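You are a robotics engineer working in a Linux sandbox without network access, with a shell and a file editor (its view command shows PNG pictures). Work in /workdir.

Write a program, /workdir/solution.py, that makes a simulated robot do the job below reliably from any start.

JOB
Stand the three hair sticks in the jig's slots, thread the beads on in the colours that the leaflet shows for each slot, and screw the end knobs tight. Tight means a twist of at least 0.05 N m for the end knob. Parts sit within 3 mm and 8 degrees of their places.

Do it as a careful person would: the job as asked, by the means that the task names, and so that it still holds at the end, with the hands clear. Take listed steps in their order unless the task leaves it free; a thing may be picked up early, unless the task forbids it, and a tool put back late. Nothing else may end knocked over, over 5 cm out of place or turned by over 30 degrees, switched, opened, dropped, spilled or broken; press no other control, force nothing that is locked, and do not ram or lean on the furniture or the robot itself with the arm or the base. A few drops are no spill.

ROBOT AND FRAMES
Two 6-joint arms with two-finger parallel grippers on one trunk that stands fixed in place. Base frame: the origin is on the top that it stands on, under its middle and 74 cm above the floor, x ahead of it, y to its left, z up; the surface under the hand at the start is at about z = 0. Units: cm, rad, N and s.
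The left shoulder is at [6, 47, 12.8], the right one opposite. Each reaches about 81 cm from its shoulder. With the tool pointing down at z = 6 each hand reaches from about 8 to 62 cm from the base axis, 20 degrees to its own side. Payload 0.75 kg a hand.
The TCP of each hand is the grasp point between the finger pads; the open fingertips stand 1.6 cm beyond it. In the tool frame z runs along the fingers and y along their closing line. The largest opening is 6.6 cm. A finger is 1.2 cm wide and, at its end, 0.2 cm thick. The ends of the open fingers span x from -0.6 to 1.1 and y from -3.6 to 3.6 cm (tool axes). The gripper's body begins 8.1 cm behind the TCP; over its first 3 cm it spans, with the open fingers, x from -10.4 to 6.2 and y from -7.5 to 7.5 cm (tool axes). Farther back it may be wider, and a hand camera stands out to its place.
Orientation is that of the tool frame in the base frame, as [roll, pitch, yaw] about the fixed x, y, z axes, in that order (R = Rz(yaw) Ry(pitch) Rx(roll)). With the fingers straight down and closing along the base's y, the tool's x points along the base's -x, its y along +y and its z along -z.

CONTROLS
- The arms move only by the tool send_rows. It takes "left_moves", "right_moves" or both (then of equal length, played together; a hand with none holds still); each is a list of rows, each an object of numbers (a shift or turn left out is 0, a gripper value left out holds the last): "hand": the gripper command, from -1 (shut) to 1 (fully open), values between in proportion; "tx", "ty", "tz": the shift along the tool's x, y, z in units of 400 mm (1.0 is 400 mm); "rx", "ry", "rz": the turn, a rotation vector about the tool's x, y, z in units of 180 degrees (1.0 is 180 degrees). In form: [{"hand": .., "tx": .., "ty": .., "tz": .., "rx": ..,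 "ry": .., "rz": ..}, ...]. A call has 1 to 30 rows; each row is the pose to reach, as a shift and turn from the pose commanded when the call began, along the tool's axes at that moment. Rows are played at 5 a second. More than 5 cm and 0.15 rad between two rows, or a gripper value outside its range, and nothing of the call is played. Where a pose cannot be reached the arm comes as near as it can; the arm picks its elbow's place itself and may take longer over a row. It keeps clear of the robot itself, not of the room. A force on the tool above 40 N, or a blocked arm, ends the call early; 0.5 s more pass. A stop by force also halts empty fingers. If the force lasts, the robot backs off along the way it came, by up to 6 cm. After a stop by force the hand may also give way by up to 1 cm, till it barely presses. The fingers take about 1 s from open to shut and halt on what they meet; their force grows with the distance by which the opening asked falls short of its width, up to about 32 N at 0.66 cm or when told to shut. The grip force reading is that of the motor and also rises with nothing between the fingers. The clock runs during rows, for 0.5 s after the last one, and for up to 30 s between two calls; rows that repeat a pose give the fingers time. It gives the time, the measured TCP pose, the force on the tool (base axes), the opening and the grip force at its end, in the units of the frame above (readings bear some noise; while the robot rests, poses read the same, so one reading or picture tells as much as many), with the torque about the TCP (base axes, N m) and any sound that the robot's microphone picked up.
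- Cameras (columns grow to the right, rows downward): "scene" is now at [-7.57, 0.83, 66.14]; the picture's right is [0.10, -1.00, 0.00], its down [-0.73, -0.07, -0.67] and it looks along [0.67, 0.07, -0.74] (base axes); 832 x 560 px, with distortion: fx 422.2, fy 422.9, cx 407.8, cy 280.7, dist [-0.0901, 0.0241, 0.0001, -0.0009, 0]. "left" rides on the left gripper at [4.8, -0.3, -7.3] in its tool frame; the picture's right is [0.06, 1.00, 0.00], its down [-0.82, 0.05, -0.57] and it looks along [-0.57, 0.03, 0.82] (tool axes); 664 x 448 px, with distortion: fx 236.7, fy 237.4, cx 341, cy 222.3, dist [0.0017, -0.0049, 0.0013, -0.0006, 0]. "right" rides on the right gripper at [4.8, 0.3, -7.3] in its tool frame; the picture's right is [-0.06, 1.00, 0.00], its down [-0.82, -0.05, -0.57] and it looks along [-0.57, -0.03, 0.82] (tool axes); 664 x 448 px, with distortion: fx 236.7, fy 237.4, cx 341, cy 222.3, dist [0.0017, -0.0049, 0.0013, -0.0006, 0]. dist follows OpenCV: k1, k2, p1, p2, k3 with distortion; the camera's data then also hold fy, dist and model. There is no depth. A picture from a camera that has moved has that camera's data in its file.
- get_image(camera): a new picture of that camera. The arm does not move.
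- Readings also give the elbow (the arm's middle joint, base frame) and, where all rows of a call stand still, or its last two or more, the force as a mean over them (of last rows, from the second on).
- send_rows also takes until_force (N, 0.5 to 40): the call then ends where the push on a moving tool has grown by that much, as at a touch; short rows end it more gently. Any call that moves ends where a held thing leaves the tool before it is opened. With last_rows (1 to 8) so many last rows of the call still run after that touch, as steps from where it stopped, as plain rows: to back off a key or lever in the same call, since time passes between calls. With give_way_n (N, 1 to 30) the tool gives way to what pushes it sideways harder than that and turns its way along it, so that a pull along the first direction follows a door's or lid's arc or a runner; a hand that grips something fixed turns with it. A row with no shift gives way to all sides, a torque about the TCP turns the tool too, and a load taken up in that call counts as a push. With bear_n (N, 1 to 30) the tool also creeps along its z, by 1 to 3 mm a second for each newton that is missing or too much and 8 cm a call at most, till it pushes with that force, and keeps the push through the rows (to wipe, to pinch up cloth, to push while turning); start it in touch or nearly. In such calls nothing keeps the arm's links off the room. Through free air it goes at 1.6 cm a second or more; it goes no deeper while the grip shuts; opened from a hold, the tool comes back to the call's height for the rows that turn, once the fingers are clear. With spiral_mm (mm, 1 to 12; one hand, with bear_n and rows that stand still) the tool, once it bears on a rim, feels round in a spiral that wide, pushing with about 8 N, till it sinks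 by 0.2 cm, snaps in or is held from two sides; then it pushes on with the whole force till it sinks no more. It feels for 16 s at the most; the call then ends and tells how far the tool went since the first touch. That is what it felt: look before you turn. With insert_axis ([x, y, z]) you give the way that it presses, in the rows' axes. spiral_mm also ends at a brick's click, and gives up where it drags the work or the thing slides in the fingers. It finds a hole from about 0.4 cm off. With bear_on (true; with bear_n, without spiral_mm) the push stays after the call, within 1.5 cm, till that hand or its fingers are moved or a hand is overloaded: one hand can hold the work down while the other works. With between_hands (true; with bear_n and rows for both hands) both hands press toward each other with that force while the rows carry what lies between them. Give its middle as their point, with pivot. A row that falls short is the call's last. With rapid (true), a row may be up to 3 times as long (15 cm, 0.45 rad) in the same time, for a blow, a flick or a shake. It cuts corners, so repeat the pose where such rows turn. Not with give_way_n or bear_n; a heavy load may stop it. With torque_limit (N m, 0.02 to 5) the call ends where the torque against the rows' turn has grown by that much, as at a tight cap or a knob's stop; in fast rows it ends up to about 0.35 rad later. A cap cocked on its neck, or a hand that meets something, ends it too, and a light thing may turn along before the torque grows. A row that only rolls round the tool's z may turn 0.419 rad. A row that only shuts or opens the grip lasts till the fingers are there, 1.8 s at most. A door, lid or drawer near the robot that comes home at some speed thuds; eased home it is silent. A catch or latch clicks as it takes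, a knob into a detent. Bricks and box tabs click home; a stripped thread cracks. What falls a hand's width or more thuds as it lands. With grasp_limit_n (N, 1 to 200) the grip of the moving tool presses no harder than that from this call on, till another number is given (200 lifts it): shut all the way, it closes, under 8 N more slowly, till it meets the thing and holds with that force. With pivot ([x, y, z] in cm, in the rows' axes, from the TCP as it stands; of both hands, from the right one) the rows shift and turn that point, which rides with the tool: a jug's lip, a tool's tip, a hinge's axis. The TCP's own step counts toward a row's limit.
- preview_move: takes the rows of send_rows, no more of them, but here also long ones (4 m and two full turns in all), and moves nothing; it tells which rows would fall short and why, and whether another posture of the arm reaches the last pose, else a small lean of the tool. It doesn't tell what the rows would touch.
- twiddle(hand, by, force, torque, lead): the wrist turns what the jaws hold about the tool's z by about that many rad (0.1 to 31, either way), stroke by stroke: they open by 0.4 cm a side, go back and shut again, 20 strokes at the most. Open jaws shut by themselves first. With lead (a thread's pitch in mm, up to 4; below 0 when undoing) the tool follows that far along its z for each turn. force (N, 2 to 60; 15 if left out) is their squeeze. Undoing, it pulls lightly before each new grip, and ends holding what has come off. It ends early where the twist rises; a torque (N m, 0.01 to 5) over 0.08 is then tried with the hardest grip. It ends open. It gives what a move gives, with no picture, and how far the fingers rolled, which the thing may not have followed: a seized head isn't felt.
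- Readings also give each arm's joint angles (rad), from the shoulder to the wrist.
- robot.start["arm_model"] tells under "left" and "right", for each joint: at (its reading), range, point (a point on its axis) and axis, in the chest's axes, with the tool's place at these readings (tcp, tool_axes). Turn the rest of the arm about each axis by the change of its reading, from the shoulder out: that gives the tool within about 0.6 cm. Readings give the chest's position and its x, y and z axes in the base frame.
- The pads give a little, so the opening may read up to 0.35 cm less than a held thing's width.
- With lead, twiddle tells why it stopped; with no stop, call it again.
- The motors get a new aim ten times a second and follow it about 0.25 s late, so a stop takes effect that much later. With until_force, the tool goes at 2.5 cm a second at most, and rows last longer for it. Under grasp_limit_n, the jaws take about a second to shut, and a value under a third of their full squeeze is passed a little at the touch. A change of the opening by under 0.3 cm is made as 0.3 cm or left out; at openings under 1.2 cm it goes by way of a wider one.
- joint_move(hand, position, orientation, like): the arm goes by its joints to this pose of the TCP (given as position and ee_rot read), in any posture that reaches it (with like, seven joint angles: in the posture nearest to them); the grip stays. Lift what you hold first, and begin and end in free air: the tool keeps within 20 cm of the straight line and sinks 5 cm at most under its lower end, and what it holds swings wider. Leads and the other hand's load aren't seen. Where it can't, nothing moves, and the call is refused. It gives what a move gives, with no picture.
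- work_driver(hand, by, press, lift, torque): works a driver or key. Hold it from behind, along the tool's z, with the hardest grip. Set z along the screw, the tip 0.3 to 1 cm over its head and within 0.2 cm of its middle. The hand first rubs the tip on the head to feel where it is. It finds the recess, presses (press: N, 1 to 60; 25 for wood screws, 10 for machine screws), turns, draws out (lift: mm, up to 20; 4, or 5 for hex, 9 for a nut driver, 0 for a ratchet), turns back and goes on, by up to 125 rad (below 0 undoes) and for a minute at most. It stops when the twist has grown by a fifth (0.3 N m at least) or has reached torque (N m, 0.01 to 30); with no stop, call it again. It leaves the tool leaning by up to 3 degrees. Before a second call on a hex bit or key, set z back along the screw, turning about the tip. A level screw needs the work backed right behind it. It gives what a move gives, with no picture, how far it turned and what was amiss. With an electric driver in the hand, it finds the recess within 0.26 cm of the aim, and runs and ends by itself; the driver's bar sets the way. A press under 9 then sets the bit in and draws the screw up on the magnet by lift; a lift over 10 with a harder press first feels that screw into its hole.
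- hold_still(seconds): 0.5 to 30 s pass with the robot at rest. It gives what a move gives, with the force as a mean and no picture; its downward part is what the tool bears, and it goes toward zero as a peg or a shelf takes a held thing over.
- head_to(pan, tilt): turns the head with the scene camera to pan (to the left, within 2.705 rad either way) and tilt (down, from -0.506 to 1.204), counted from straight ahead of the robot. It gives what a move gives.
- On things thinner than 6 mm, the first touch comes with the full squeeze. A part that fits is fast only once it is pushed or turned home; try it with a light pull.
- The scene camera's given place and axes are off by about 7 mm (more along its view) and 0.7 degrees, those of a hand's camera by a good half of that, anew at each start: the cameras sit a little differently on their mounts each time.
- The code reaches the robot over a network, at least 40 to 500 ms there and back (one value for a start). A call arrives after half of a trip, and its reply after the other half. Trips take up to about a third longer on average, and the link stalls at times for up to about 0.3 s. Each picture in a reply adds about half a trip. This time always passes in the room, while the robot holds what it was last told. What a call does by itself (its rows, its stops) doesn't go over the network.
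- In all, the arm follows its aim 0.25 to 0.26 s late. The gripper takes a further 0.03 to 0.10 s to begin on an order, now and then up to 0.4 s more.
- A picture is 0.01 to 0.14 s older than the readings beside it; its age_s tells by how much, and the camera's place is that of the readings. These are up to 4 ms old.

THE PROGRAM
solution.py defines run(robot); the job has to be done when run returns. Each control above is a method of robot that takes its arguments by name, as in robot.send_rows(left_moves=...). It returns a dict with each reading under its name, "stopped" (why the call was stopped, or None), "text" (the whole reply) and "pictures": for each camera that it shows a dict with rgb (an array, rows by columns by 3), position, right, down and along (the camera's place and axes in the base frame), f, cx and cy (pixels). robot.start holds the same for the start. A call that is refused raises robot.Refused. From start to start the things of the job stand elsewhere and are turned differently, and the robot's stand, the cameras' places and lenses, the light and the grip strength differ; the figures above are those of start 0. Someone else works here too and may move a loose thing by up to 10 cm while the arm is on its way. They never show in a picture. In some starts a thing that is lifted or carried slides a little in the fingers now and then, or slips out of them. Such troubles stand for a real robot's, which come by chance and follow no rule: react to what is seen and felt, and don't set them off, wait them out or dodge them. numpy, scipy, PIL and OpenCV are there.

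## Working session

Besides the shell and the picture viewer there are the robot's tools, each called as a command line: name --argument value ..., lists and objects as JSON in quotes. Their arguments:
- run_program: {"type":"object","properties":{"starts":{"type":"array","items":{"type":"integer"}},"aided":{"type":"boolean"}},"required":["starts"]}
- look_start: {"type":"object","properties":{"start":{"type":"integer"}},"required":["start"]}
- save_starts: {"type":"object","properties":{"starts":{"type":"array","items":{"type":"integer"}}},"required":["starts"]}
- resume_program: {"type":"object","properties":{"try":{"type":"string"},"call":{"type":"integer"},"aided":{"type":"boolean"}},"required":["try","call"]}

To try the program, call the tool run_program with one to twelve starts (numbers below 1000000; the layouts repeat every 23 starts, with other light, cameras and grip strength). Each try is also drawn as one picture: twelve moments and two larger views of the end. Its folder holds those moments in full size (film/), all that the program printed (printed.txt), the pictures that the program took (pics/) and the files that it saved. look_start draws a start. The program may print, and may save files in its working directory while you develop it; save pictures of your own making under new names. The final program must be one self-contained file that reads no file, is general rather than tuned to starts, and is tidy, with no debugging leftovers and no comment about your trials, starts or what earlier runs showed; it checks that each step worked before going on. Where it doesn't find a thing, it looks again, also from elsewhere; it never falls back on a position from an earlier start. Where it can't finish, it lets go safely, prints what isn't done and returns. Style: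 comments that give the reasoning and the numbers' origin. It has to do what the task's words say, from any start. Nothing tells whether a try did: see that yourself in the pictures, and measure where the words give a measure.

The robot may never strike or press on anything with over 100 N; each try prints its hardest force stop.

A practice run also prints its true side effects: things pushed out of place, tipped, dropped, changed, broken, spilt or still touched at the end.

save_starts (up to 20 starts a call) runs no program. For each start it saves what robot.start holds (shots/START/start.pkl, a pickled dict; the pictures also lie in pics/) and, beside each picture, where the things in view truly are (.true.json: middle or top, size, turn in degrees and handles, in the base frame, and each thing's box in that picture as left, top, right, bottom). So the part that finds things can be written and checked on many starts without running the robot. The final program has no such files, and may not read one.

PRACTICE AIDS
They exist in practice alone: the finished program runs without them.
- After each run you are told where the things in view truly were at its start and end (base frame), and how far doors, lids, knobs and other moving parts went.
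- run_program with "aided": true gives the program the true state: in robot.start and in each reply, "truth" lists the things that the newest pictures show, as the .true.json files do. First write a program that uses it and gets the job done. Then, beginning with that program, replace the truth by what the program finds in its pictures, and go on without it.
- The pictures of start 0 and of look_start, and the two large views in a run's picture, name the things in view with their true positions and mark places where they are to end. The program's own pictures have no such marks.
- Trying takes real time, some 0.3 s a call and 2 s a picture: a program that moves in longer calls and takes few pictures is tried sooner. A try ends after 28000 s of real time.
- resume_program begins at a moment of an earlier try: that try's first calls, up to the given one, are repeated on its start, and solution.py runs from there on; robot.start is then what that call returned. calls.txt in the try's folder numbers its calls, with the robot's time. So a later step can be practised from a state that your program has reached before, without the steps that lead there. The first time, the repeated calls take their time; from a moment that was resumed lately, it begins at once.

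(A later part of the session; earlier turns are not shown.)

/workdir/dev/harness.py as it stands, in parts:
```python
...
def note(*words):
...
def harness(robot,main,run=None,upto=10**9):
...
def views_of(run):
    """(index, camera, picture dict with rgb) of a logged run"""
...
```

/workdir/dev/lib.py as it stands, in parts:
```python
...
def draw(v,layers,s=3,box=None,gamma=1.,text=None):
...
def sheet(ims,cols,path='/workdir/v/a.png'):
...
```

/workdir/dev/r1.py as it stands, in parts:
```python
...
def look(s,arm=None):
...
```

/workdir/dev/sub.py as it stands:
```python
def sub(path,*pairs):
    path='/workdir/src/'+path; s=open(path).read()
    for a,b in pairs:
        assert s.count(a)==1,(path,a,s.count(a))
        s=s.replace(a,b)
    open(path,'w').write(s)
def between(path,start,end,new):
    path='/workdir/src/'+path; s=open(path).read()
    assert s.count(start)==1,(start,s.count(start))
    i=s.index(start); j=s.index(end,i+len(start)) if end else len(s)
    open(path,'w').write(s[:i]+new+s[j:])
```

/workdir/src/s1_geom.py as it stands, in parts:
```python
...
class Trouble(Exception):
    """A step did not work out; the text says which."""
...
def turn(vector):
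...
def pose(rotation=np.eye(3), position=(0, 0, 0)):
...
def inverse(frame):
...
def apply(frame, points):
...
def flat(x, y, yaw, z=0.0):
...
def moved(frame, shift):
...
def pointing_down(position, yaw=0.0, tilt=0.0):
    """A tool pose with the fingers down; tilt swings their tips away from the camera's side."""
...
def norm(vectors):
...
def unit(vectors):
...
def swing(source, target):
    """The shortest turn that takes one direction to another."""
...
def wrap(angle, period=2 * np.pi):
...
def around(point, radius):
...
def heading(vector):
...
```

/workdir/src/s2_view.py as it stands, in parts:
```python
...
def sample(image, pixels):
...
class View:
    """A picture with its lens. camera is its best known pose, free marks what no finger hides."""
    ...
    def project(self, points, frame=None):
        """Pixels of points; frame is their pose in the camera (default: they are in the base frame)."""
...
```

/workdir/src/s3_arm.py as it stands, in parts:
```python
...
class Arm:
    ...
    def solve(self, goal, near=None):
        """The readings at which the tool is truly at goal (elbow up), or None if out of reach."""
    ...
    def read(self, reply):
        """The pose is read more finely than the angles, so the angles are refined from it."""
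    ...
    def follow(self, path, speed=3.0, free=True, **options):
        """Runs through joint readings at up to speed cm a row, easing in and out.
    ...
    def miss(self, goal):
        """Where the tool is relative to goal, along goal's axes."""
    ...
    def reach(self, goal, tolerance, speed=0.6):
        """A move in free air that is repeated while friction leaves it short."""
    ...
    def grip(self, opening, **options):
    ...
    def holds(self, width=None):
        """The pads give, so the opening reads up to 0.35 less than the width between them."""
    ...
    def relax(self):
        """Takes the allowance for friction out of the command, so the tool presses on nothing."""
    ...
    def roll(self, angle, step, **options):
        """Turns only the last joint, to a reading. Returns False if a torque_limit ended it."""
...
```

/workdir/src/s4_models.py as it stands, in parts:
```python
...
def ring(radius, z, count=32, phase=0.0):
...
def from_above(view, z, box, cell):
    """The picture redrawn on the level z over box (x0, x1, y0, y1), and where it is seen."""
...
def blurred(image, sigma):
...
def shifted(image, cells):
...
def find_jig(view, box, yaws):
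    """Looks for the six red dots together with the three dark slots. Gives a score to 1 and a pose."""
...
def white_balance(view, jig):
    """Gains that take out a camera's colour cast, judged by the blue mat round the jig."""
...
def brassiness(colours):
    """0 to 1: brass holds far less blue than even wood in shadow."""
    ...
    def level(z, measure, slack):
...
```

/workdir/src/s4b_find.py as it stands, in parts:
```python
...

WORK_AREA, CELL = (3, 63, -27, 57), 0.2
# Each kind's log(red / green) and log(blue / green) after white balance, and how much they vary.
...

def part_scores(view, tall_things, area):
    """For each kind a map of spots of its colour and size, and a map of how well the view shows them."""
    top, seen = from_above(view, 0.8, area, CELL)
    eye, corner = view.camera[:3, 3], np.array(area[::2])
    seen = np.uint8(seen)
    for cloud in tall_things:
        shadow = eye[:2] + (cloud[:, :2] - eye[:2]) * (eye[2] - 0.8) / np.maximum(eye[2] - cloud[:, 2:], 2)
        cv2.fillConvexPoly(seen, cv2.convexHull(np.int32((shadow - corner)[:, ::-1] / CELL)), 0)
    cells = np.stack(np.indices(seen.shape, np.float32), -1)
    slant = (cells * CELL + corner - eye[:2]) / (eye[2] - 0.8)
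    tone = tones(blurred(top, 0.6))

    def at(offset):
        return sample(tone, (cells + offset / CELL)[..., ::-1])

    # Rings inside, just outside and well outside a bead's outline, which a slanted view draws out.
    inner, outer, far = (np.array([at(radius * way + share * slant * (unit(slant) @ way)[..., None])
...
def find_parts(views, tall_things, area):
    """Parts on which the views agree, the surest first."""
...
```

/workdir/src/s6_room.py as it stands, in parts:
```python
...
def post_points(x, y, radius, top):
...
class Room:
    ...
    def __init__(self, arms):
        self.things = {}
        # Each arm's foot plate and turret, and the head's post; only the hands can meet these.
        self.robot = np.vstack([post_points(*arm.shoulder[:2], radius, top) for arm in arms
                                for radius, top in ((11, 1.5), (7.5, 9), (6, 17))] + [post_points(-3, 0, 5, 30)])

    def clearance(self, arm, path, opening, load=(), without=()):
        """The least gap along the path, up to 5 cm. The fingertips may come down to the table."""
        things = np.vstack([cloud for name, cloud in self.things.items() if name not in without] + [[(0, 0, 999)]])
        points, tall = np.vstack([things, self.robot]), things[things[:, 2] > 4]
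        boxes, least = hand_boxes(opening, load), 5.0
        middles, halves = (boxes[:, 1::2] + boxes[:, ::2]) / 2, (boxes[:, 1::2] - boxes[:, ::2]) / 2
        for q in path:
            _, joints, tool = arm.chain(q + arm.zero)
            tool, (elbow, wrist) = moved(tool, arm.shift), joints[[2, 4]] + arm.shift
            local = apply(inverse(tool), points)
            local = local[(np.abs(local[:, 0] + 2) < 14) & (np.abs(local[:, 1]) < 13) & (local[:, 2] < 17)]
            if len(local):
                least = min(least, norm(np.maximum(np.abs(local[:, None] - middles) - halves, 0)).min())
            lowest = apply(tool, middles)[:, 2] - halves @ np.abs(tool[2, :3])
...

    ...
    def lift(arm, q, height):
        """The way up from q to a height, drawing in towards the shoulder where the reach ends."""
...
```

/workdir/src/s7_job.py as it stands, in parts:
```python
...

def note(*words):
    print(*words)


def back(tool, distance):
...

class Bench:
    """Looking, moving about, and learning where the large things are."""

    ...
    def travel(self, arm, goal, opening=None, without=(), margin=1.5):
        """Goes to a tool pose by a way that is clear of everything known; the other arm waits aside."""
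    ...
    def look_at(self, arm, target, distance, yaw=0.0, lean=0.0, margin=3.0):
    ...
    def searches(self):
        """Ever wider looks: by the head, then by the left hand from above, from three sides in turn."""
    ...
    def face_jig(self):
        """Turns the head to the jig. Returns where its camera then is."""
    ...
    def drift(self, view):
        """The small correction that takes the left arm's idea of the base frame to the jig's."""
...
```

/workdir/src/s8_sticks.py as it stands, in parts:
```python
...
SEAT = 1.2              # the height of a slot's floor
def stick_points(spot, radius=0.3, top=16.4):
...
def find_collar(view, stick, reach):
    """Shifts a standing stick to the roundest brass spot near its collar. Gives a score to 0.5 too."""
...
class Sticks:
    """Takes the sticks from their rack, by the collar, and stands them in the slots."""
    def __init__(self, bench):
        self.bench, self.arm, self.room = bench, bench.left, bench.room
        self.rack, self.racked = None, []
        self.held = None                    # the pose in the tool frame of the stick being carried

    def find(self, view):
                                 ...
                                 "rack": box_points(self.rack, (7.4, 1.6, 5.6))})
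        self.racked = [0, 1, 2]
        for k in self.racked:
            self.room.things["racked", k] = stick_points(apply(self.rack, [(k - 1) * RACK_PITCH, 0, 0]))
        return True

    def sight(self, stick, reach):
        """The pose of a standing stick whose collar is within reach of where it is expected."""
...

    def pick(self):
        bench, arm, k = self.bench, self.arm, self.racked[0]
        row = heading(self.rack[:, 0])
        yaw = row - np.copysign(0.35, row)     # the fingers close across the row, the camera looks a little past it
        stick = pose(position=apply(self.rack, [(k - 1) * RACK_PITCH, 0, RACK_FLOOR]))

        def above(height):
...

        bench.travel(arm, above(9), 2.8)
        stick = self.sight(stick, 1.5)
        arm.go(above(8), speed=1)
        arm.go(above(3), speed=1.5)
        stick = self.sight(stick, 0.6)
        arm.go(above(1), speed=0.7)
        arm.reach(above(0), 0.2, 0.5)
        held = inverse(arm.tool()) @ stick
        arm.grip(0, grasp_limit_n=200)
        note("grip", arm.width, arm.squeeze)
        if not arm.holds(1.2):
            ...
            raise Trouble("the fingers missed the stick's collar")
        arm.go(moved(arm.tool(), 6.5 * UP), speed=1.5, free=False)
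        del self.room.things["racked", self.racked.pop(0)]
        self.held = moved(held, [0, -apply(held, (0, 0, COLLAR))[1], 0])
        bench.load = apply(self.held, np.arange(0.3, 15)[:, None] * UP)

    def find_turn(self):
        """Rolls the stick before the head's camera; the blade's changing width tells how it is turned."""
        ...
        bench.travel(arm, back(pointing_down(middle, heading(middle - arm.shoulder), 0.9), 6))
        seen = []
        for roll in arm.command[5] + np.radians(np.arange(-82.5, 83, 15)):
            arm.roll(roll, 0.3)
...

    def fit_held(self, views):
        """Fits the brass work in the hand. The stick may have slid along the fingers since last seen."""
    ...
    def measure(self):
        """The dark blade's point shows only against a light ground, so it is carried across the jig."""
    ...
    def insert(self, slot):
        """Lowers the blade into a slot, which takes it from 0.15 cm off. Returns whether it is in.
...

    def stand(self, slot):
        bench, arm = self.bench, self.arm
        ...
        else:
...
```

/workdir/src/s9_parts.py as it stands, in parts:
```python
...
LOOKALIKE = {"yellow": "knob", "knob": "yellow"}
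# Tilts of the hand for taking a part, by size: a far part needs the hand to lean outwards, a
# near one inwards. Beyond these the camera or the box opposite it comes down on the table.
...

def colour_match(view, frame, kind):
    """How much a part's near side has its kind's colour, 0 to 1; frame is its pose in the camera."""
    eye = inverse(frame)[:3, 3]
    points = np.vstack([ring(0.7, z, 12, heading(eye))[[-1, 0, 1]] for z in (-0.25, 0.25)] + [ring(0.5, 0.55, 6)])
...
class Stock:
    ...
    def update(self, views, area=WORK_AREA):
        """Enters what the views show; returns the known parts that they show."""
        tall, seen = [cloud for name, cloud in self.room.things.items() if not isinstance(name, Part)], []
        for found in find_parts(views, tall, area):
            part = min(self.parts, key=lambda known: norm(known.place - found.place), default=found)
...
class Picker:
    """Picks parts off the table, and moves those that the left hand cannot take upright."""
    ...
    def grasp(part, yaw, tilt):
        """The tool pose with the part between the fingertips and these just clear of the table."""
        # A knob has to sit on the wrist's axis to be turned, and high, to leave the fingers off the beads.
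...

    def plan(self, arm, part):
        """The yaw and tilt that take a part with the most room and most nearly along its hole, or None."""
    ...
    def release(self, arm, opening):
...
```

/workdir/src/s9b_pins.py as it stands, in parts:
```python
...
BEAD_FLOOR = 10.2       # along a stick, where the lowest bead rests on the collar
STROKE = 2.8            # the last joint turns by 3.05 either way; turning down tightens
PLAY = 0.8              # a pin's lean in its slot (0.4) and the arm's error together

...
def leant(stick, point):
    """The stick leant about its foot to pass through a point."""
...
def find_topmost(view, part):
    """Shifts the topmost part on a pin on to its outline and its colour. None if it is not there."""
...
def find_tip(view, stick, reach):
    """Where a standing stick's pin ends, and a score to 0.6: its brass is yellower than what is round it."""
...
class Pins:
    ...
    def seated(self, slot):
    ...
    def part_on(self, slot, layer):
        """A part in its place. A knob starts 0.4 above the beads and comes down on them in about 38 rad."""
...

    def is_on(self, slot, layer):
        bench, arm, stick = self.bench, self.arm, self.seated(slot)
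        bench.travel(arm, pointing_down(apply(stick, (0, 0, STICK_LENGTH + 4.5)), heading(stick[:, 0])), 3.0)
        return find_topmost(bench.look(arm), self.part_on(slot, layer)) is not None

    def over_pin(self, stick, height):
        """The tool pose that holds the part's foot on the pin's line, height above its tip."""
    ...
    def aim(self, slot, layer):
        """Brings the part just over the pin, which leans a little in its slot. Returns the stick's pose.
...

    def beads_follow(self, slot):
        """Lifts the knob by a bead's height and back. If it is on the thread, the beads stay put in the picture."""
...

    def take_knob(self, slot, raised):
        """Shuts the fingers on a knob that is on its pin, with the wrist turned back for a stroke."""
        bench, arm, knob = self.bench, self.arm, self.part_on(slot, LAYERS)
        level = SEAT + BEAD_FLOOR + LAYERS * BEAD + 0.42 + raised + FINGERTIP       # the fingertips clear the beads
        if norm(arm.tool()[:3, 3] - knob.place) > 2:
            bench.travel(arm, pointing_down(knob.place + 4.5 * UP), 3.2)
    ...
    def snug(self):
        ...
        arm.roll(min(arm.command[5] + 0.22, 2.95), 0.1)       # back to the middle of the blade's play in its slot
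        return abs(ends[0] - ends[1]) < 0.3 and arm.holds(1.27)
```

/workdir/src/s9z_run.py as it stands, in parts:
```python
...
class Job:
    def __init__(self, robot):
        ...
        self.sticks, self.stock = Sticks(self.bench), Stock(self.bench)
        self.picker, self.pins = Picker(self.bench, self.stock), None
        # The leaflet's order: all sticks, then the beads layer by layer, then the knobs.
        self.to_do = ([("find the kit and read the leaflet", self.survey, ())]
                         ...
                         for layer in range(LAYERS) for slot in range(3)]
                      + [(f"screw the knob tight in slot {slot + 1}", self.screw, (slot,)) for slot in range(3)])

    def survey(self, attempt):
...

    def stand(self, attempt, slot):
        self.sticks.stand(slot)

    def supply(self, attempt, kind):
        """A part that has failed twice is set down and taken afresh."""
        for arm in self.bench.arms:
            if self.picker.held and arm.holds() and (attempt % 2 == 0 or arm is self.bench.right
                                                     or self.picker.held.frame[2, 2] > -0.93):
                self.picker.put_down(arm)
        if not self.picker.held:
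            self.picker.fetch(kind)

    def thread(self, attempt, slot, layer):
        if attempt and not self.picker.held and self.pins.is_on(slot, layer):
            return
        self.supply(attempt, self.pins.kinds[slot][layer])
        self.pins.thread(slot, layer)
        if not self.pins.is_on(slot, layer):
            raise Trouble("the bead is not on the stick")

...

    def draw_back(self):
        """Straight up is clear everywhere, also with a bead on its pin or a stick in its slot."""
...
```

View /workdir/v/a.png

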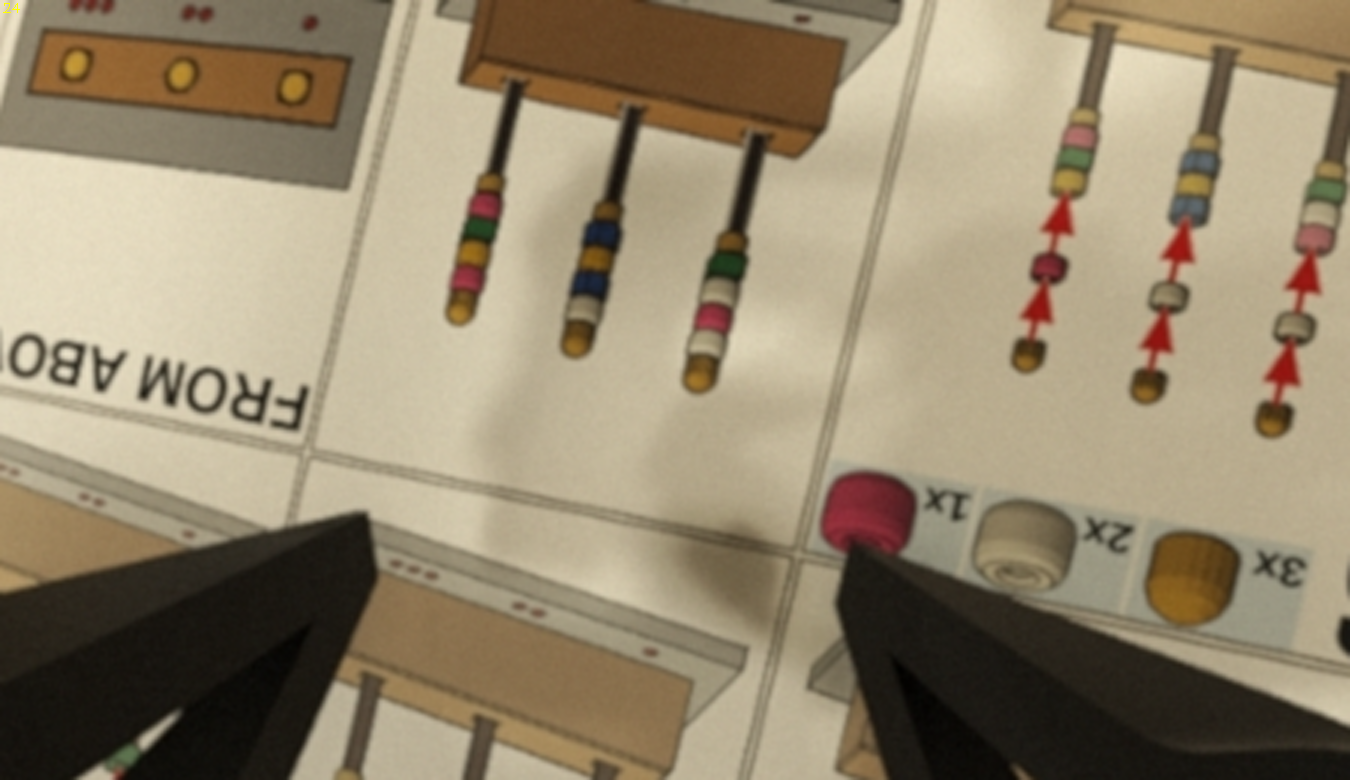

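```bash
cd /workdir; python - <<'E'
exec(open('dev/sub.py').read())
between('s9b_pins.py','    def beads_follow(','    def take_knob(','''    def check_caught(self, slot):
        """Lifts the knob by a bead's height and back. If it is on the thread, the beads stay put in the picture.

        Only a clear no counts, for drawing away a knob that has caught would pull the stick out."""
        bench, arm = self.bench, self.arm
        before, rest = bench.look(arm), arm.tool()
        arm.go(moved(rest, BEAD * UP), speed=0.4, free=False)
        after = bench.look(arm)
        stick = leant(self.seated(slot), apply(rest, self.picker.held.place))
        facing = heading(inverse(stick) @ before.camera[:, 3])
        wall = apply(stick, np.vstack([ring(0.75, z, 16, facing)[[-1, 0, 1]] for z in np.arange(9.5, 14.6, 0.1)]))
        colours = sample(before.image, before.project(wall))
        risen, stayed = (norm(sample(after.image, view.project(wall)) - colours).mean() for view in (before, after))
        note("follow", risen, stayed)
        if stayed < risen / 2:
            raise Trouble("the knob did not catch the thread")
        arm.go(rest, speed=0.4, free=False)

    def start_knob(self, slot):
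        """Presses the knob on the thread and turns it for one stroke."""
        arm = self.arm
        stick = self.aim(slot, LAYERS)
        arm.grip(0, grasp_limit_n=200)
        arm.go(self.over_pin(stick, -0.45), speed=0.25, free=False)
        start = arm.q[5]
        note("pressed", arm.miss(self.over_pin(stick, -0.45)), arm.reply["left_force"])
        arm.roll(-STROKE, 0.25, torque_limit=0.05)
        arm.relax()
        self.check_caught(slot)
        self.turned[slot] = start - arm.q[5]
        self.picker.release(arm, 3.2)

''')
sub('s9b_pins.py',('''    def is_on(self, slot, layer):
        bench, arm, stick = self.bench, self.arm, self.seated(slot)
        bench.travel(arm, pointing_down(apply(stick, (0, 0, STICK_LENGTH + 4.5)), heading(stick[:, 0])), 3.0)
        return find_topmost(bench.look(arm), self.part_on(slot, layer)) is not None
''','''    def look_down(self, slot):
        bench, arm, stick = self.bench, self.arm, self.seated(slot)
        bench.travel(arm, pointing_down(apply(stick, (0, 0, STICK_LENGTH + 4.5)), heading(stick[:, 0])), 3.0)
        return bench.look(arm)

    def is_on(self, slot, layer):
        return find_topmost(self.look_down(slot), self.part_on(slot, layer)) is not None
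'''),
('''        level = SEAT + BEAD_FLOOR + LAYERS * BEAD + 0.42 + raised + FINGERTIP       # the fingertips clear the beads
''','''        level = KNOB_GRIP + raised
'''),
('''PLAY = 0.8 ''','''KNOB_GRIP = SEAT + BEAD_FLOOR + LAYERS * BEAD + 0.42 + FINGERTIP       # the fingertips stay clear of the beads
PLAY = 0.8 '''),
('''        return abs(ends[0] - ends[1]) < 0.3 and arm.holds(1.27)
''','''        return abs(ends[0] - ends[1]) < 0.3 and arm.holds(1.27)

    def straighten(self, slot):
        """Leaning in its slot a stick would put its knob up to 0.5 off its place; 0.3 is allowed."""
        bench, arm, knob = self.bench, self.arm, self.part_on(slot, LAYERS)
        for _ in range(4):
            view = self.look_down(slot)
            place = find_topmost(view, knob)
            if place is None:
                raise Trouble("the knob is not on its pin")
            lean = (apply(bench.drift(view), place) - knob.place) * [1, 1, 0]
            note("lean", slot, lean, place - knob.place)
            if norm(lean) < 0.17:
                return
            tool = pointing_down(np.r_[place[:2], KNOB_GRIP], heading(bench.jig[:, 0]))
            arm.go(back(tool, 1), speed=1)
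            arm.reach(tool, 0.1, 0.4)
            arm.grip(0, grasp_limit_n=8)
            upright = moved(arm.tool(), -lean)
            upright[:3, 3] += arm.miss(tool)[1] * -tool[:3, 1]      # the fingers centre the knob between them
            arm.reach(upright, (0.04, 0.04, 0.2), 0.3)
            note("upright", arm.miss(upright), arm.width)
            arm.grip(3.0)
        print(f"The stick in slot {slot + 1} sinks back to the side of its slot.")
'''))
sub('s9z_run.py',('''self.screw, (slot,)) for slot in range(3)])''','''self.screw, (slot,)) for slot in range(3)]
                      + [(f"set the stick in slot {slot + 1} upright", self.straighten, (slot,)) for slot in range(3)])'''),
('''    def draw_back(self):''','''    def straighten(self, attempt, slot):
        self.pins.straighten(slot)

    def draw_back(self):'''))
E
python - <<'E'
exec(open('/workdir/dev/harness.py').read())
ims=[]
for i,c,p in views_of('019_start0'):
    v=View(p); u=v.project(np.array([16.3,21.8,0.5]))
    if i>181 and 30<u[0]<v.image.shape[1]-30 and 20<u[1]<v.image.shape[0]-20 and len(ims)<400: ims.append((i+1,c,draw(v,[],2,(u[0]-110,u[1]-90,u[0]+110,u[1]+90),text='%d %s'%(i+1,c))))
print([(a,b) for a,b,_ in ims][:60])
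sel=[x for x in ims if x[1]=='scene'][:1]+[x for x in ims if x[1]!='scene'][::4][:5]
sheet([x[2] for x in sel],3)
E
```

```text
[(193, 'scene'), (196, 'scene'), (198, 'scene'), (200, 'scene'), (202, 'scene'), (204, 'scene'), (206, 'scene'), (208, 'scene'), (210, 'scene'), (212, 'scene'), (214, 'scene'), (216, 'scene'), (218, 'scene'), (232, 'scene'), (235, 'scene'), (237, 'scene'), (239, 'scene'), (241, 'scene'), (243, 'scene'), (245, 'scene'), (247, 'scene'), (249, 'scene'), (251, 'scene'), (253, 'scene'), (255, 'scene'), (257, 'scene'), (299, 'scene'), (302, 'scene'), (304, 'scene'), (306, 'scene'), (308, 'scene'), (310, 'scene'), (312, 'scene'), (314, 'scene'), (316, 'scene'), (318, 'scene'), (320, 'scene'), (322, 'scene'), (324, 'scene'), (338, 'scene'), (341, 'scene'), (343, 'scene'), (345, 'scene'), (347, 'scene'), (349, 'scene'), (351, 'scene'), (353, 'scene'), (355, 'scene'), (357, 'scene'), (359, 'scene'), (361, 'scene'), (363, 'scene')]
```

View /workdir/v/a.png

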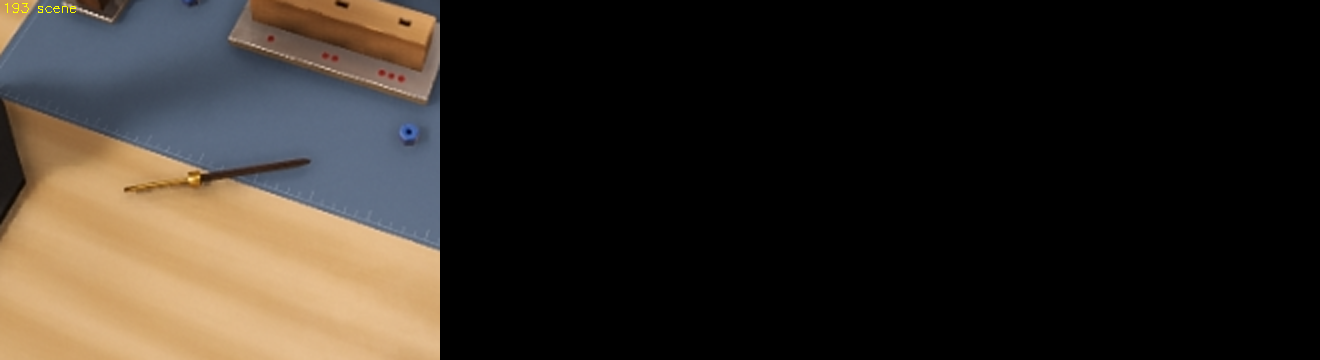

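```bash
cd /workdir; python - <<'E'
exec(open('dev/sub.py').read())
sub('s4b_find.py',('''def part_scores(view, tall_things, area):
    """For each kind a map of spots of its colour and size, and a map of how well the view shows them."""
    top, seen = from_above(view, 0.8, area, CELL)
    eye, corner = view.camera[:3, 3], np.array(area[::2])
    seen = np.uint8(seen)
    for cloud in tall_things:
        shadow = eye[:2] + (cloud[:, :2] - eye[:2]) * (eye[2] - 0.8) / np.maximum(eye[2] - cloud[:, 2:], 2)
        cv2.fillConvexPoly(seen, cv2.convexHull(np.int32((shadow - corner)[:, ::-1] / CELL)), 0)
''','''def open_table(view, tall_things, z, area):
    """The picture redrawn on the level z, and where nothing known hides that level."""
    top, seen = from_above(view, z, area, CELL)
    eye, seen = view.camera[:3, 3], np.uint8(seen)
    for cloud in tall_things:
        shadow = eye[:2] + (cloud[:, :2] - eye[:2]) * (eye[2] - z) / np.maximum(eye[2] - cloud[:, 2:], 2)
        cv2.fillConvexPoly(seen, cv2.convexHull(np.int32((shadow - area[::2])[:, ::-1] / CELL)), 0)
    return top, seen


def part_scores(view, tall_things, area):
    """For each kind a map of spots of its colour and size, and a map of how well the view shows them."""
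    top, seen = open_table(view, tall_things, 0.8, area)
    eye, corner = view.camera[:3, 3], np.array(area[::2])
'''))
E
cat > src/s8b_fallen.py <<'E'


# ---------------------------------------------------------------- a stick that has fallen

def find_lying(view, tall_things, area):
    """Looks for a thin dark blade that runs into a brass collar and pin, as if it lay on the table.

    Gives a score to 1, the collar's place and the direction from there to the blade's point."""
    top, seen = open_table(view, tall_things, 0.5, area)
    dark = cv2.morphologyEx(blurred(np.log(top.sum(2) + 60), 0.7), cv2.MORPH_BLACKHAT, np.ones((9, 9)))
    blade, brass = blurred(np.clip(dark / 0.4, 0, 1) * seen, 1), brassiness(top) * seen
    collar, pin, best = blurred(brass, 1.5), blurred(cv2.dilate(np.float32(brass), np.ones((3, 3))), 1), (0, None, None)
    for yaw in np.radians(range(0, 360, 2)):
        way = turn(yaw * UP)[:, 0]
        score = (np.sqrt(collar) * np.mean([shifted(blade, k * way / CELL) for k in (1.3, 3, 4.5, 6, 7.5)], 0)
                 * (0.5 + 0.25 * sum(shifted(pin, -k * way / CELL) for k in (2, 4))))
        if score.max() > best[0]:
            i, j = np.unravel_index(score.argmax(), score.shape)
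            best = score.max(), np.array([area[0] + i * CELL, area[2] + j * CELL, 0.5]), way
    return best
E
cat > dev/f1.py <<'E'
exec(open('/workdir/dev/harness.py').read())
for i,c,p in views_of('019_start0'):
    if i+1 in (8,193,204,232,299):
        v=View(p); J=find_jig(v,(12,58,-25,45),[0])[1]; v.image*=white_balance(v,J)
        t=time.time(); print(i+1,find_lying(v,[],WORK_AREA),time.time()-t)
E
python dev/f1.py; python - <<'E'
exec(open('/workdir/dev/harness.py').read())
for i,c,p in views_of('023_start9'):
    if c=='scene' and i<10: v=View(p)
top,seen=from_above(v,0,(-30,80,-70,90),0.125)
im=np.uint8(top*seen[...,None])[::-1,::-1,::-1].copy()
for x in range(-30,81,10): cv2.putText(im,str(x),(0,int((80-x)*8)),0,.5,(0,0,255),1)
for y in range(-70,91,10): cv2.putText(im,str(y),(int((90-y)*8),870),0,.5,(0,0,255),1)
cv2.imwrite('/workdir/v/a.png',im)
E
```

```text
8 (np.float32(0.93422514), array([48.8, 48. ,  0.5]), array([-0.79, -0.62,  0.  ])) 0.7228865623474121
193 (np.float32(0.9204175), array([48.8, 48. ,  0.5]), array([-0.79, -0.62,  0.  ])) 0.8682587146759033
204 (np.float32(0.8502376), array([30. , 24.4,  0.5]), array([0.34, 0.94, 0.  ])) 0.7530450820922852
232 (np.float32(0.91349393), array([48.8, 48. ,  0.5]), array([-0.79, -0.62,  0.  ])) 0.7313354015350342
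299 (np.float32(0.67746335), array([15.6, 23.8,  0.5]), array([ 0.5 , -0.87,  0.  ])) 0.7296802997589111
```

View /workdir/v/a.png

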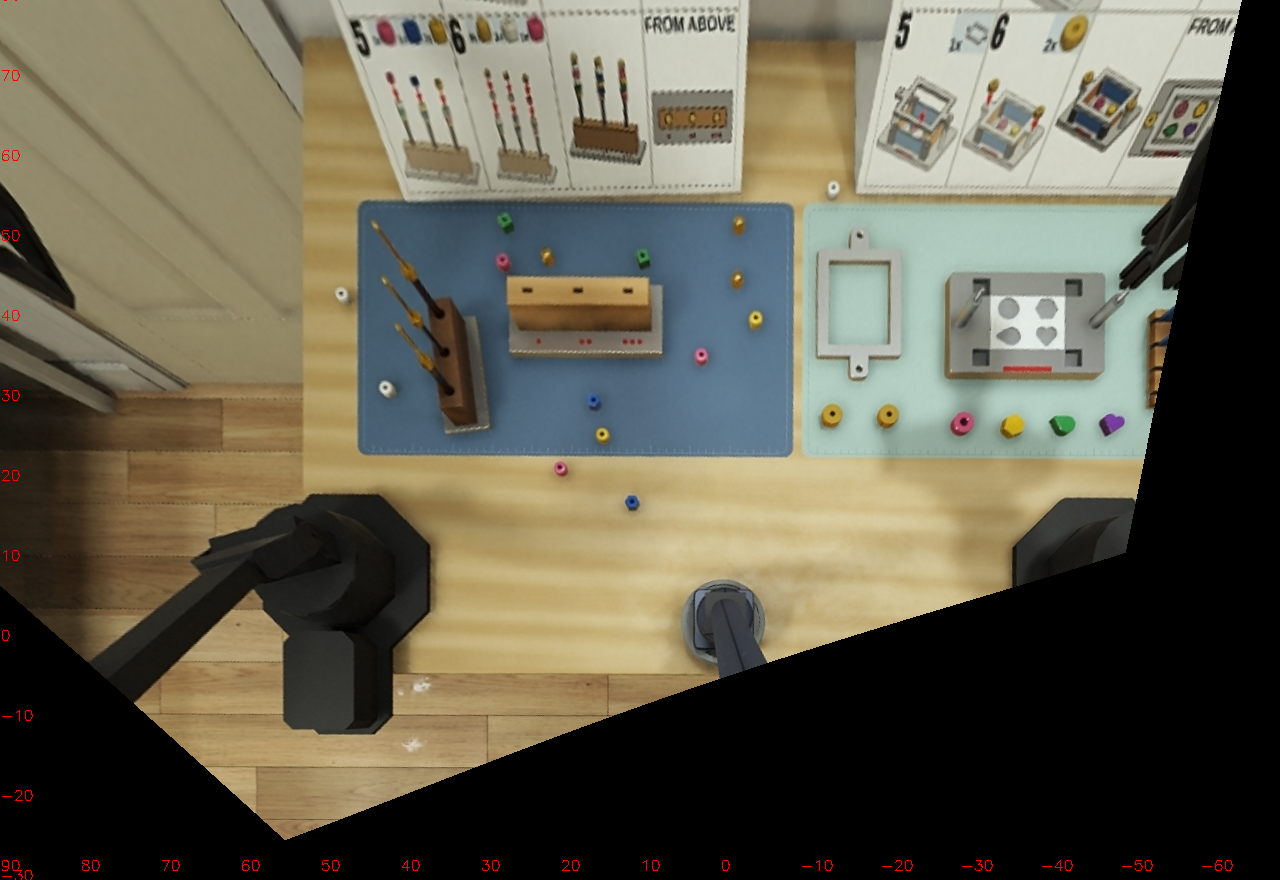

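```bash
cd /workdir; cat > src/s8b_fallen.py <<'E'


# ---------------------------------------------------------------- a stick that has fallen

def find_lying(view, tall_things, area):
    """Looks for a thin dark blade that runs into a brass collar and pin, as if it lay on the table.

    Gives a score to 1, the collar's place and the direction from there to the blade's point."""
    top, seen = open_table(view, tall_things, 0.5, area)
    dark = cv2.morphologyEx(blurred(np.log(top.sum(2) + 60), 0.7), cv2.MORPH_BLACKHAT, np.ones((9, 9)))
    blade, brass = blurred(np.clip(dark / 0.4, 0, 1) * seen, 1), np.float32(brassiness(top) * seen)
    collar = np.sqrt(blurred(brass, 1.5)) * cv2.erode(seen, np.ones((9, 9)))
    pin, best = blurred(cv2.dilate(brass, np.ones((3, 3))), 1), (0, None, None)
    for yaw in np.radians(range(0, 360, 2)):
        way = turn(yaw * UP)[:, 0]
        score = (collar * np.mean([shifted(blade, k * way / CELL) for k in (1.3, 3, 4.5, 6, 7.5)], 0)
                 * (0.5 + 0.25 * sum(shifted(pin, -k * way / CELL) for k in (2, 4))))
        if score.max() > best[0]:
            i, j = np.unravel_index(score.argmax(), score.shape)
            best = score.max(), np.array([area[0] + i * CELL, area[2] + j * CELL, 0.5]), way
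    return best


def triangulate(eyes, collars, ways):
    """The collar is where the two rays to it meet; the stick lies in both planes through it and an eye."""
    rays = unit(collars - eyes)
    across = np.eye(3) - rays[:, :, None] * rays[:, None]
    collar = np.linalg.solve(across.sum(0), np.einsum("nij,nj->i", across, eyes))
    way = unit(np.cross(*np.cross(rays, ways)))
    way *= np.sign(way @ ways[0])
    if collar[2] < 1.2:                     # within the rays' error of the table: it lies flat
        collar, way = collars.mean(0) + 0.08 * UP, ways.mean(0)
    return pose(swing(UP, -way), collar) @ pose(position=(0, 0, -COLLAR))


class Rescue:
    """Takes up a stick that has fallen and stands it in the rack again, whose round holes take it any way round."""

    def __init__(self, sticks):
        self.sticks, self.bench, self.arm, self.room = sticks, sticks.bench, sticks.arm, sticks.room

    def locate(self):
        """Searches for the stick, then looks at it from either side, as it may lie across something."""
        bench, arm = self.bench, self.arm
        self.room.things.pop("fallen", None)
        for view in filter(None, bench.searches()):
            score, collar, way = find_lying(view, self.room.fixtures(), WORK_AREA)
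            note("lying", score, collar, way)
            sightings = []
            for side in (-5, 5) if score > 0.25 else ():
                outward = heading(collar - arm.shoulder)
                view = bench.look_at(arm, collar + 2 * way + side * np.cross(UP, way), 24,
                                     outward + wrap(heading(way) + np.pi / 2 - outward, np.pi))
                score, *found = find_lying(view, self.room.fixtures(), around(collar, 12)) if view else (0,)
                note("  near", score, *found)
                if score > 0.3 and found[1] @ way > 0.7:
                    sightings.append((view.camera[:3, 3], *found))
            if len(sightings) == 2:
                stick = triangulate(*map(np.array, zip(*sightings)))
                self.room.things["fallen"] = apply(stick, np.arange(0, STICK_LENGTH, 0.7)[:, None] * UP)
                return stick
        raise Trouble("the fallen stick was not found")

    @staticmethod
    def grasp(stick, flip, tilt):
        return fingertip_grasp(apply(stick, (0, 0, COLLAR)), 0.58, heading(stick[:, 2]) + flip, tilt)

    def gap(self, tools, without=()):
        path = [self.arm.solve(tool) for tool in tools]
        return -1 if any(q is None for q in path) else self.room.clearance(self.arm, path, 2.6, (), without)

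    def turn_over(self, mouth, held):
        """The hole's frame, turned to where the slanting hand has the most room, and that room."""
        def room_at(frame):
            high, low = (moved(frame, height * UP) @ inverse(held) for height in (4, -3))
            return self.gap([high, low, back(low, 5)])

        frame = max((flat(*mouth[:2], yaw, mouth[2]) for yaw in np.radians(range(0, 360, 15))), key=room_at)
        return frame, room_at(frame)

    def take(self, stick, mouth):
        """Grips the collar with the fingers slanting as far towards the point as the table allows."""
        bench, arm, sticks = self.bench, self.arm, self.sticks
        ways = sorted(itertools.product((0, np.pi), TILTS), key=lambda way: self.grasp(stick, *way)[:3, 2] @ stick[:3, 2])
        for way in ways:
            tool = self.grasp(stick, *way)
            if (self.gap([back(tool, distance) for distance in (0, 3, 6)], ["fallen"]) > 0.25
                    and self.turn_over(mouth, inverse(tool) @ stick)[1] > 1):
                break
        else:
            raise Trouble("the fallen stick is out of reach")
        bench.travel(arm, back(tool, 6), 2.6)
        arm.go(back(tool, 3), speed=1.2)
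        stick = sticks.sight(stick, 0.8)
        tool = self.grasp(stick, *way)
        arm.reach(back(tool, 1.1), 0.2)
        arm.reach(tool, (0.2, 0.2, 0.13), 0.4)
        held = inverse(arm.tool()) @ stick
        arm.grip(0, grasp_limit_n=200)
        note("fallen grip", way, arm.width, arm.squeeze)
        if not arm.holds(1.2):
            arm.grip(2.6)
            raise Trouble("the fingers missed the fallen stick's collar")
        del self.room.things["fallen"]
        sticks.hold(held)
        arm.follow(self.room.lift(arm, arm.q, 20), speed=2, free=False)

    def put_back(self, mouth):
        """Turns the hand till the stick hangs upright, and pecks round the hole till the point goes in.

        The hole takes the point from 0.4 cm off; in this posture the hand may be off by twice that."""
        bench, arm, sticks = self.bench, self.arm, self.sticks
        bench.travel(arm, moved(self.turn_over(mouth, sticks.held)[0], 4 * UP) @ inverse(sticks.held))
        planned = arm.tool() @ sticks.held
        sticks.hold(sticks.fit_held([bench.look(arm)]))
        hole = flat(*mouth[:2], heading(planned[:, 0]), mouth[2])
        for aside in np.vstack([np.zeros(3), ring(0.5, 0, 6), ring(0.95, 0, 12)]):
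            def at(height):
                return moved(hole, aside + height * UP) @ inverse(sticks.held)

            arm.go(moved(arm.tool(), (at(1.2)[2, 3] - arm.tool()[2, 3]) * UP), speed=1, free=False)
            arm.reach(at(0.8), 0.15)
            for height in (-0.6, -1.4, -2.2, -3):
                arm.go(at(height), speed=0.5, free=False)
                lag = (arm.tool() @ sticks.held)[:3, 3] - (at(height) @ sticks.held)[:3, 3]
                note("  hole", aside[:2], height, lag)
                if norm(lag) > 0.5 - 0.15 * height:
                    break
            else:
                sticks.release()
                arm.go(back(arm.tool(), 5), speed=1.5)
                return
        raise Trouble("the fallen stick did not go into the rack")
E
python - <<'E'
exec(open('dev/sub.py').read())
sub('s4b_find.py',('WORK_AREA, CELL = (3, 63, -27, 57), 0.2','WORK_AREA, CELL = (-4, 63, -27, 57), 0.2'))
sub('s6_room.py',('[post_points(-3, 0, 5, 30)])','[post_points(0, 0, 5.5, 30)])'),
('''    def clearance(self''','''    def fixtures(self):
        return [cloud for name, cloud in self.things.items() if not isinstance(name, Part)]

    def clearance(self'''))
sub('s7_job.py',('''def note(*words):''','''# Tilts of the hand for taking something off the table, by size: a far thing needs the hand to lean
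# outwards, a near one inwards. Beyond these the camera or the box opposite it comes down on the table.
TILTS = (0, 0.15, -0.15, 0.3, -0.3, 0.45, -0.45, 0.58, -0.58)


def note(*words):'''),
('''class Bench:''','''def fingertip_grasp(middle, height, yaw, tilt):
    """The tool pose with a thing's middle between the fingertips, and these 0.2 off the ground, height below."""
    x = 0.3 + 0.25 * tilt
    corner = max((0.79 - x) * np.sin(tilt), (-0.19 - x) * np.sin(tilt))
    depth = (height - 0.2 + 0.1 * abs(tilt) - corner) / np.cos(tilt)
    return pointing_down(middle, yaw, tilt) @ pose(position=(-x, 0, depth - FINGERTIP))


class Bench:'''))
between('s9_parts.py','# Tilts of the hand for taking a part','\n\ndef colour_match','')
between('s9_parts.py','''        """The tool pose with the part between the fingertips''','''    def plan(''','''        tool = fingertip_grasp(part.place, part.place[2], yaw, tilt)
        # A knob has to sit on the wrist's axis to be turned, and high, to leave the fingers off the beads.
        return tool @ pose(position=(0.25, 0, -0.15)) if part.kind == "knob" and tilt == 0 else tool

''')
sub('s9_parts.py',('''        tall, seen = [cloud for name, cloud in self.room.things.items() if not isinstance(name, Part)], []
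        for found in find_parts(views, tall, area):''','''        seen = []
        for found in find_parts(views, self.room.fixtures(), area):'''))
sub('s8_sticks.py',('''        self.rack, self.racked = None, []
''','''        self.rack, self.mouths = None, []
'''),('''        self.racked = [0, 1, 2]
        for k in self.racked:
            self.room.things["racked", k] = stick_points(apply(self.rack, [(k - 1) * RACK_PITCH, 0, 0]))
        return True
''','''        self.mouths = list(apply(self.rack, [(x, 0, 5.6) for x in (RACK_PITCH, 0, -RACK_PITCH)]))      # by slot
        for slot, mouth in enumerate(self.mouths):
            self.room.things["racked", slot] = stick_points(mouth)
        return True
'''),
('''    def pick(self):
        bench, arm, k = self.bench, self.arm, self.racked[0]
''','''    def hold(self, held):
        self.held = moved(held, [0, -apply(held, (0, 0, COLLAR))[1], 0])        # the fingers centre the collar
        self.bench.load = apply(self.held, np.arange(0.3, 15)[:, None] * UP)

    def release(self):
        self.arm.grip(2.6)
        self.held, self.bench.load = None, ()

    def pick(self, slot):
        """Takes a slot's stick from its hole in the rack. Returns False if it is not there."""
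        bench, arm = self.bench, self.arm
'''),
('''        stick = pose(position=apply(self.rack, [(k - 1) * RACK_PITCH, 0, RACK_FLOOR]))
''','''        stick = flat(*self.mouths[slot][:2], 0, RACK_FLOOR)
        self.room.things["racked", slot] = stick_points(self.mouths[slot])
'''),
('''        stick = self.sight(stick, 1.5)
        arm.go(above(8), speed=1)
        arm.go(above(3), speed=1.5)
        stick = self.sight(stick, 0.6)
''','''        try:
            stick = self.sight(stick, 1.5)
            arm.go(above(8), speed=1)
            arm.go(above(3), speed=1.5)
            stick = self.sight(stick, 0.6)
        except Trouble:
            return False
        self.mouths[slot][:2] = apply(stick, (0, 0, 4.8))[:2]
'''),
('''        arm.go(moved(arm.tool(), 6.5 * UP), speed=1.5, free=False)
        del self.room.things["racked", self.racked.pop(0)]
        self.held = moved(held, [0, -apply(held, (0, 0, COLLAR))[1], 0])
        bench.load = apply(self.held, np.arange(0.3, 15)[:, None] * UP)
''','''        self.hold(held)
        del self.room.things["racked", slot]
        arm.go(moved(arm.tool(), 6.5 * UP), speed=1.5, free=False)
        return True
'''))
between('s8_sticks.py','    def stand(self, slot):',None,'''    def is_standing(self, slot):
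        bench, stick = self.bench, self.bench.jig @ flat(0, SLOTS[slot], 0, SEAT)
        self.room.things["stood", slot] = stick_points(stick[:3, 3])
        bench.travel(self.arm, pointing_down(apply(stick, (0, 0, STICK_LENGTH + 3.5)), heading(stick[:, 0])), 2.6)
        view = bench.look(self.arm)
        tip, score = find_tip(view, stick, PLAY)
        brass = find_collar(view, leant(stick, tip), 0.3)[1]
        note("standing", score, brass)
        if score < 0.2 or brass < 0.4:
            del self.room.things["stood", slot]
        return ("stood", slot) in self.room.things

    def stand(self, slot):
        """With the stick in the hand."""
        self.find_turn()
        self.measure()
        if not self.insert(slot):
            raise Trouble("the blade did not go into the slot")
        self.release()
        self.arm.go(moved(self.arm.tool(), 8.5 * UP), speed=2)
''')
between('s9z_run.py','    def stand(self, attempt, slot):','    def supply(','''    def stand(self, attempt, slot):
        """A stick that has left the fingers is in its slot, or back in its hole, or has fallen."""
        sticks = self.sticks
        if sticks.held is None and attempt and sticks.is_standing(slot):
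            return
        if sticks.held is None and not sticks.pick(slot):
            del self.bench.room.things["racked", slot]
            self.rescue.take(self.rescue.locate(), sticks.mouths[slot])
        elif attempt and sticks.held[2, 2] < -0.9:
            sticks.measure()
        if sticks.held[2, 2] > -0.9:        # it is across the fingers
            self.rescue.put_back(sticks.mouths[slot])
            if not sticks.pick(slot):
                raise Trouble("the stick did not stay in the rack")
        sticks.stand(slot)
        if not sticks.is_standing(slot):
            raise Trouble("the stick does not stand in its slot")

''')
sub('s9z_run.py',('''        self.picker, self.pins = Picker(self.bench, self.stock), None
''','''        self.rescue, self.picker, self.pins = Rescue(self.sticks), Picker(self.bench, self.stock), None
'''))
E
cat > dev/y2.py <<'E'
# practice only: lets go of each stick once, at a different moment, to exercise the recovery
exec(open('/workdir/dev/harness.py').read())
_run=run; DROPS=[0]
def _drop(s):
    s.arm.grip(2.6); raise Trouble("practice drop")
_stand,_measure,_insert=Sticks.stand,Sticks.measure,Sticks.insert
def stand(s,slot):
    if DROPS[0]<3-slot:
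        DROPS[0]+=1; b,a=s.bench,s.arm; g=np.random.default_rng(int(abs(b.jig[0,3])*1e5)+slot)
        if slot==2:
            eye=b.face_jig(); m=eye+30*unit(apply(b.jig,(-10,-6,0))-eye)
            b.travel(a,back(pointing_down(m,heading(m-a.shoulder)+g.uniform(-.3,.3),0.9),6))
        elif slot==1: b.travel(a,pointing_down(apply(b.jig,(g.uniform(-9,4),7,19.5)),0,g.uniform(-.1,.1)))
        else: b.travel(a,pointing_down(apply(b.jig,(g.uniform(-12,-4),g.uniform(8,14),21)),g.uniform(-1,0),g.uniform(0,.4)))
        _drop(s)
    _stand(s,slot)
Sticks.stand=stand
_init=Job.__init__
def init(s,r): _init(s,r); s.to_do=s.to_do[:4]
Job.__init__=init
def run(robot):
    open('code.py','w').write(''.join(open(f).read() for f in sorted(glob.glob('/workdir/src/s*.py'))))
    harness(robot,_run)
E
cp dev/y2.py solution.py; cat src/s*.py > /tmp/all.py; python -m pyflakes /tmp/all.py 2>&1 | head
```

```text
python3.13: No module named pyflakes
```

run_program --starts '[4,7]' --aided true

```text
start 4: the program ran to its end; ended at 1859 s after 983 calls; force stops 0; side effects: none; picture: runs/024_start4/film.png
truly, at the start (base frame, cm): hair stick middle [28.9, 39.6, 8.6], turned -68.0 degrees; green bead middle [42.5, 13.0, 0.6], turned -93.0 degrees; white bead middle [24.9, 8.4, 0.6], turned -78.0 degrees; pink bead middle [28.9, -2.2, 0.6], turned 28.0 degrees; white bead middle [42.7, 18.6, 0.6], turned 171.0 degrees; hair stick middle [33.5, 39.8, 8.6], turned -133.0 degrees; blue bead middle [41.0, 9.3, 0.6], turned -76.0 degrees; yellow bead middle [24.5, -7.2, 0.6], turned 152.0 degrees; blue bead middle [25.5, 32.4, 0.6], turned -150.0 degrees; white bead middle [37.9, 1.8, 0.6], turned -89.0 degrees; hair stick middle [38.4, 39.7, 8.6],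 turned -23.0 degrees; pink bead middle [34.8, 29.8, 0.6], turned 17.0 degrees; green bead middle [19.0, -0.7, 0.6], turned 71.0 degrees; yellow bead middle [26.0, 47.3, 0.6], turned 129.0 degrees; pink bead middle [40.2, 25.4, 0.6], turned 153.0 degrees; end knob middle [43.5, 3.1, 0.7], turned -98.0 degrees
truly, at the end (base frame, cm): hair stick middle [33.0, 11.2, 9.0], turned 87.0 degrees; green bead middle [42.5, 13.0, 0.6], turned -93.0 degrees; white bead middle [24.9, 8.4, 0.6], turned -78.0 degrees; pink bead middle [28.9, -2.2, 0.6], turned 28.0 degrees; white bead middle [42.7, 18.6, 0.6], turned 171.0 degrees; hair stick middle [23.5, 17.7, 0.6], turned -9.0 degrees; blue bead middle [41.0, 9.3, 0.6], turned -76.0 degrees; yellow bead middle [24.5, -7.2, 0.6], turned 152.0 degrees; blue bead middle [25.5, 32.4, 0.6], turned -150.0 degrees; white bead middle [37.9, 1.8, 0.6], turned -89.0 degrees; hair stick middle [38.3, 39.6, 8.6], turned -23.0 degrees; pink bead middle [34.8, 29.8, 0.6], turned 17.0 degrees; green bead middle [19.0, -0.7, 0.6], turned 71.0 degrees; yellow bead middle [26.0, 47.3, 0.6], turned 129.0 degrees; pink bead middle [40.2, 25.4, 0.6], turned 153.0 degrees; end knob middle [43.5, 3.1, 0.7], turned -98.0 degrees
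While trying to stand a stick in slot 3: practice drop.
While trying to stand a stick in slot 3: the fallen stick was not found.
While trying to stand a stick in slot 2: practice drop.
While trying to stand a stick in slot 2: the fallen stick was not found.
While trying to stand a stick in slot 2: the fallen stick was not found.
While trying to stand a stick in slot 2: the fallen stick was not found.
While trying to stand a stick in slot 2: the fallen stick was not found.
While trying to stand a stick in slot 2: the fallen stick was not found.
While trying to stand a stick in slot 2: the fallen stick was not found.
Not done: stand a stick in slot 2; stand a stick in slot 1
calls 983 cpu 247

start 7: the program ran to its end; ended at 162 s after 91 calls; force stops 0; side effects: none; picture: runs/024_start7/film.png
truly, at the start (base frame, cm): hair stick middle [30.0, 47.0, 8.6], turned -73.0 degrees; green bead middle [40.9, 22.6, 0.6], turned 91.0 degrees; white bead middle [22.0, 38.8, 0.6], turned 55.0 degrees; pink bead middle [23.8, 8.6, 0.6], turned -112.0 degrees; white bead middle [22.4, 15.7, 0.6], turned -63.0 degrees; hair stick middle [34.6, 46.7, 8.6], turned -138.0 degrees; blue bead middle [21.3, 21.8, 0.6], turned 173.0 degrees; yellow bead middle [14.0, 5.8, 0.6], turned 133.0 degrees; blue bead middle [40.9, 9.9, 0.6], turned 145.0 degrees; white bead middle [43.3, 3.8, 0.6], turned -92.0 degrees; hair stick middle [39.4, 46.1, 8.6], turned -28.0 degrees; pink bead middle [47.4, 47.9, 0.6], turned 123.0 degrees; green bead middle [20.1, 31.7, 0.6], turned -44.0 degrees; yellow bead middle [44.7, 10.6, 0.6], turned 103.0 degrees; pink bead middle [12.4, 11.2, 0.6], turned -15.0 degrees; end knob middle [45.7, 15.0, 0.7], turned -102.0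 degrees
truly, at the end (base frame, cm): hair stick middle [9.1, 31.6, 0.6], turned 127.0 degrees; green bead middle [40.9, 22.6, 0.6], turned 91.0 degrees; white bead middle [22.0, 38.8, 0.6], turned 55.0 degrees; pink bead middle [23.8, 8.6, 0.6], turned -112.0 degrees; white bead middle [22.4, 15.7, 0.6], turned -63.0 degrees; hair stick middle [34.6, 46.7, 8.6], turned -138.0 degrees; blue bead middle [21.3, 21.8, 0.6], turned 173.0 degrees; yellow bead middle [14.0, 5.8, 0.6], turned 133.0 degrees; blue bead middle [40.9, 9.9, 0.6], turned 145.0 degrees; white bead middle [43.3, 3.8, 0.6], turned -92.0 degrees; hair stick middle [39.4, 46.1, 8.6], turned -28.0 degrees; pink bead middle [47.4, 47.9, 0.6], turned 123.0 degrees; yellow bead middle [44.7, 10.6, 0.6], turned 103.0 degrees; pink bead middle [12.4, 11.2, 0.6], turned -15.0 degrees; end knob middle [45.7, 15.0, 0.7], turned -102.0 degrees; end knob middle [28.0, -0.5, 0.7], turned -67.0 degrees
While trying to stand a stick in slot 3: practice drop.
While trying to stand a stick in slot 3: the fingers missed the fallen stick's collar.
While trying to stand a stick in slot 3: the fingers missed the fallen stick's collar.
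While trying to stand a stick in slot 3: row 1 steps farther than a row can; nothing moved.
While trying to stand a stick in slot 3: row 1 steps farther than a row can; nothing moved.
Gave up: row 1 steps farther than a row can; nothing moved.
Gave up: row 1 steps farther than a row can; nothing moved.
Not done: stand a stick in slot 3; stand a stick in slot 2; stand a stick in slot 1
calls 87 cpu 12
```

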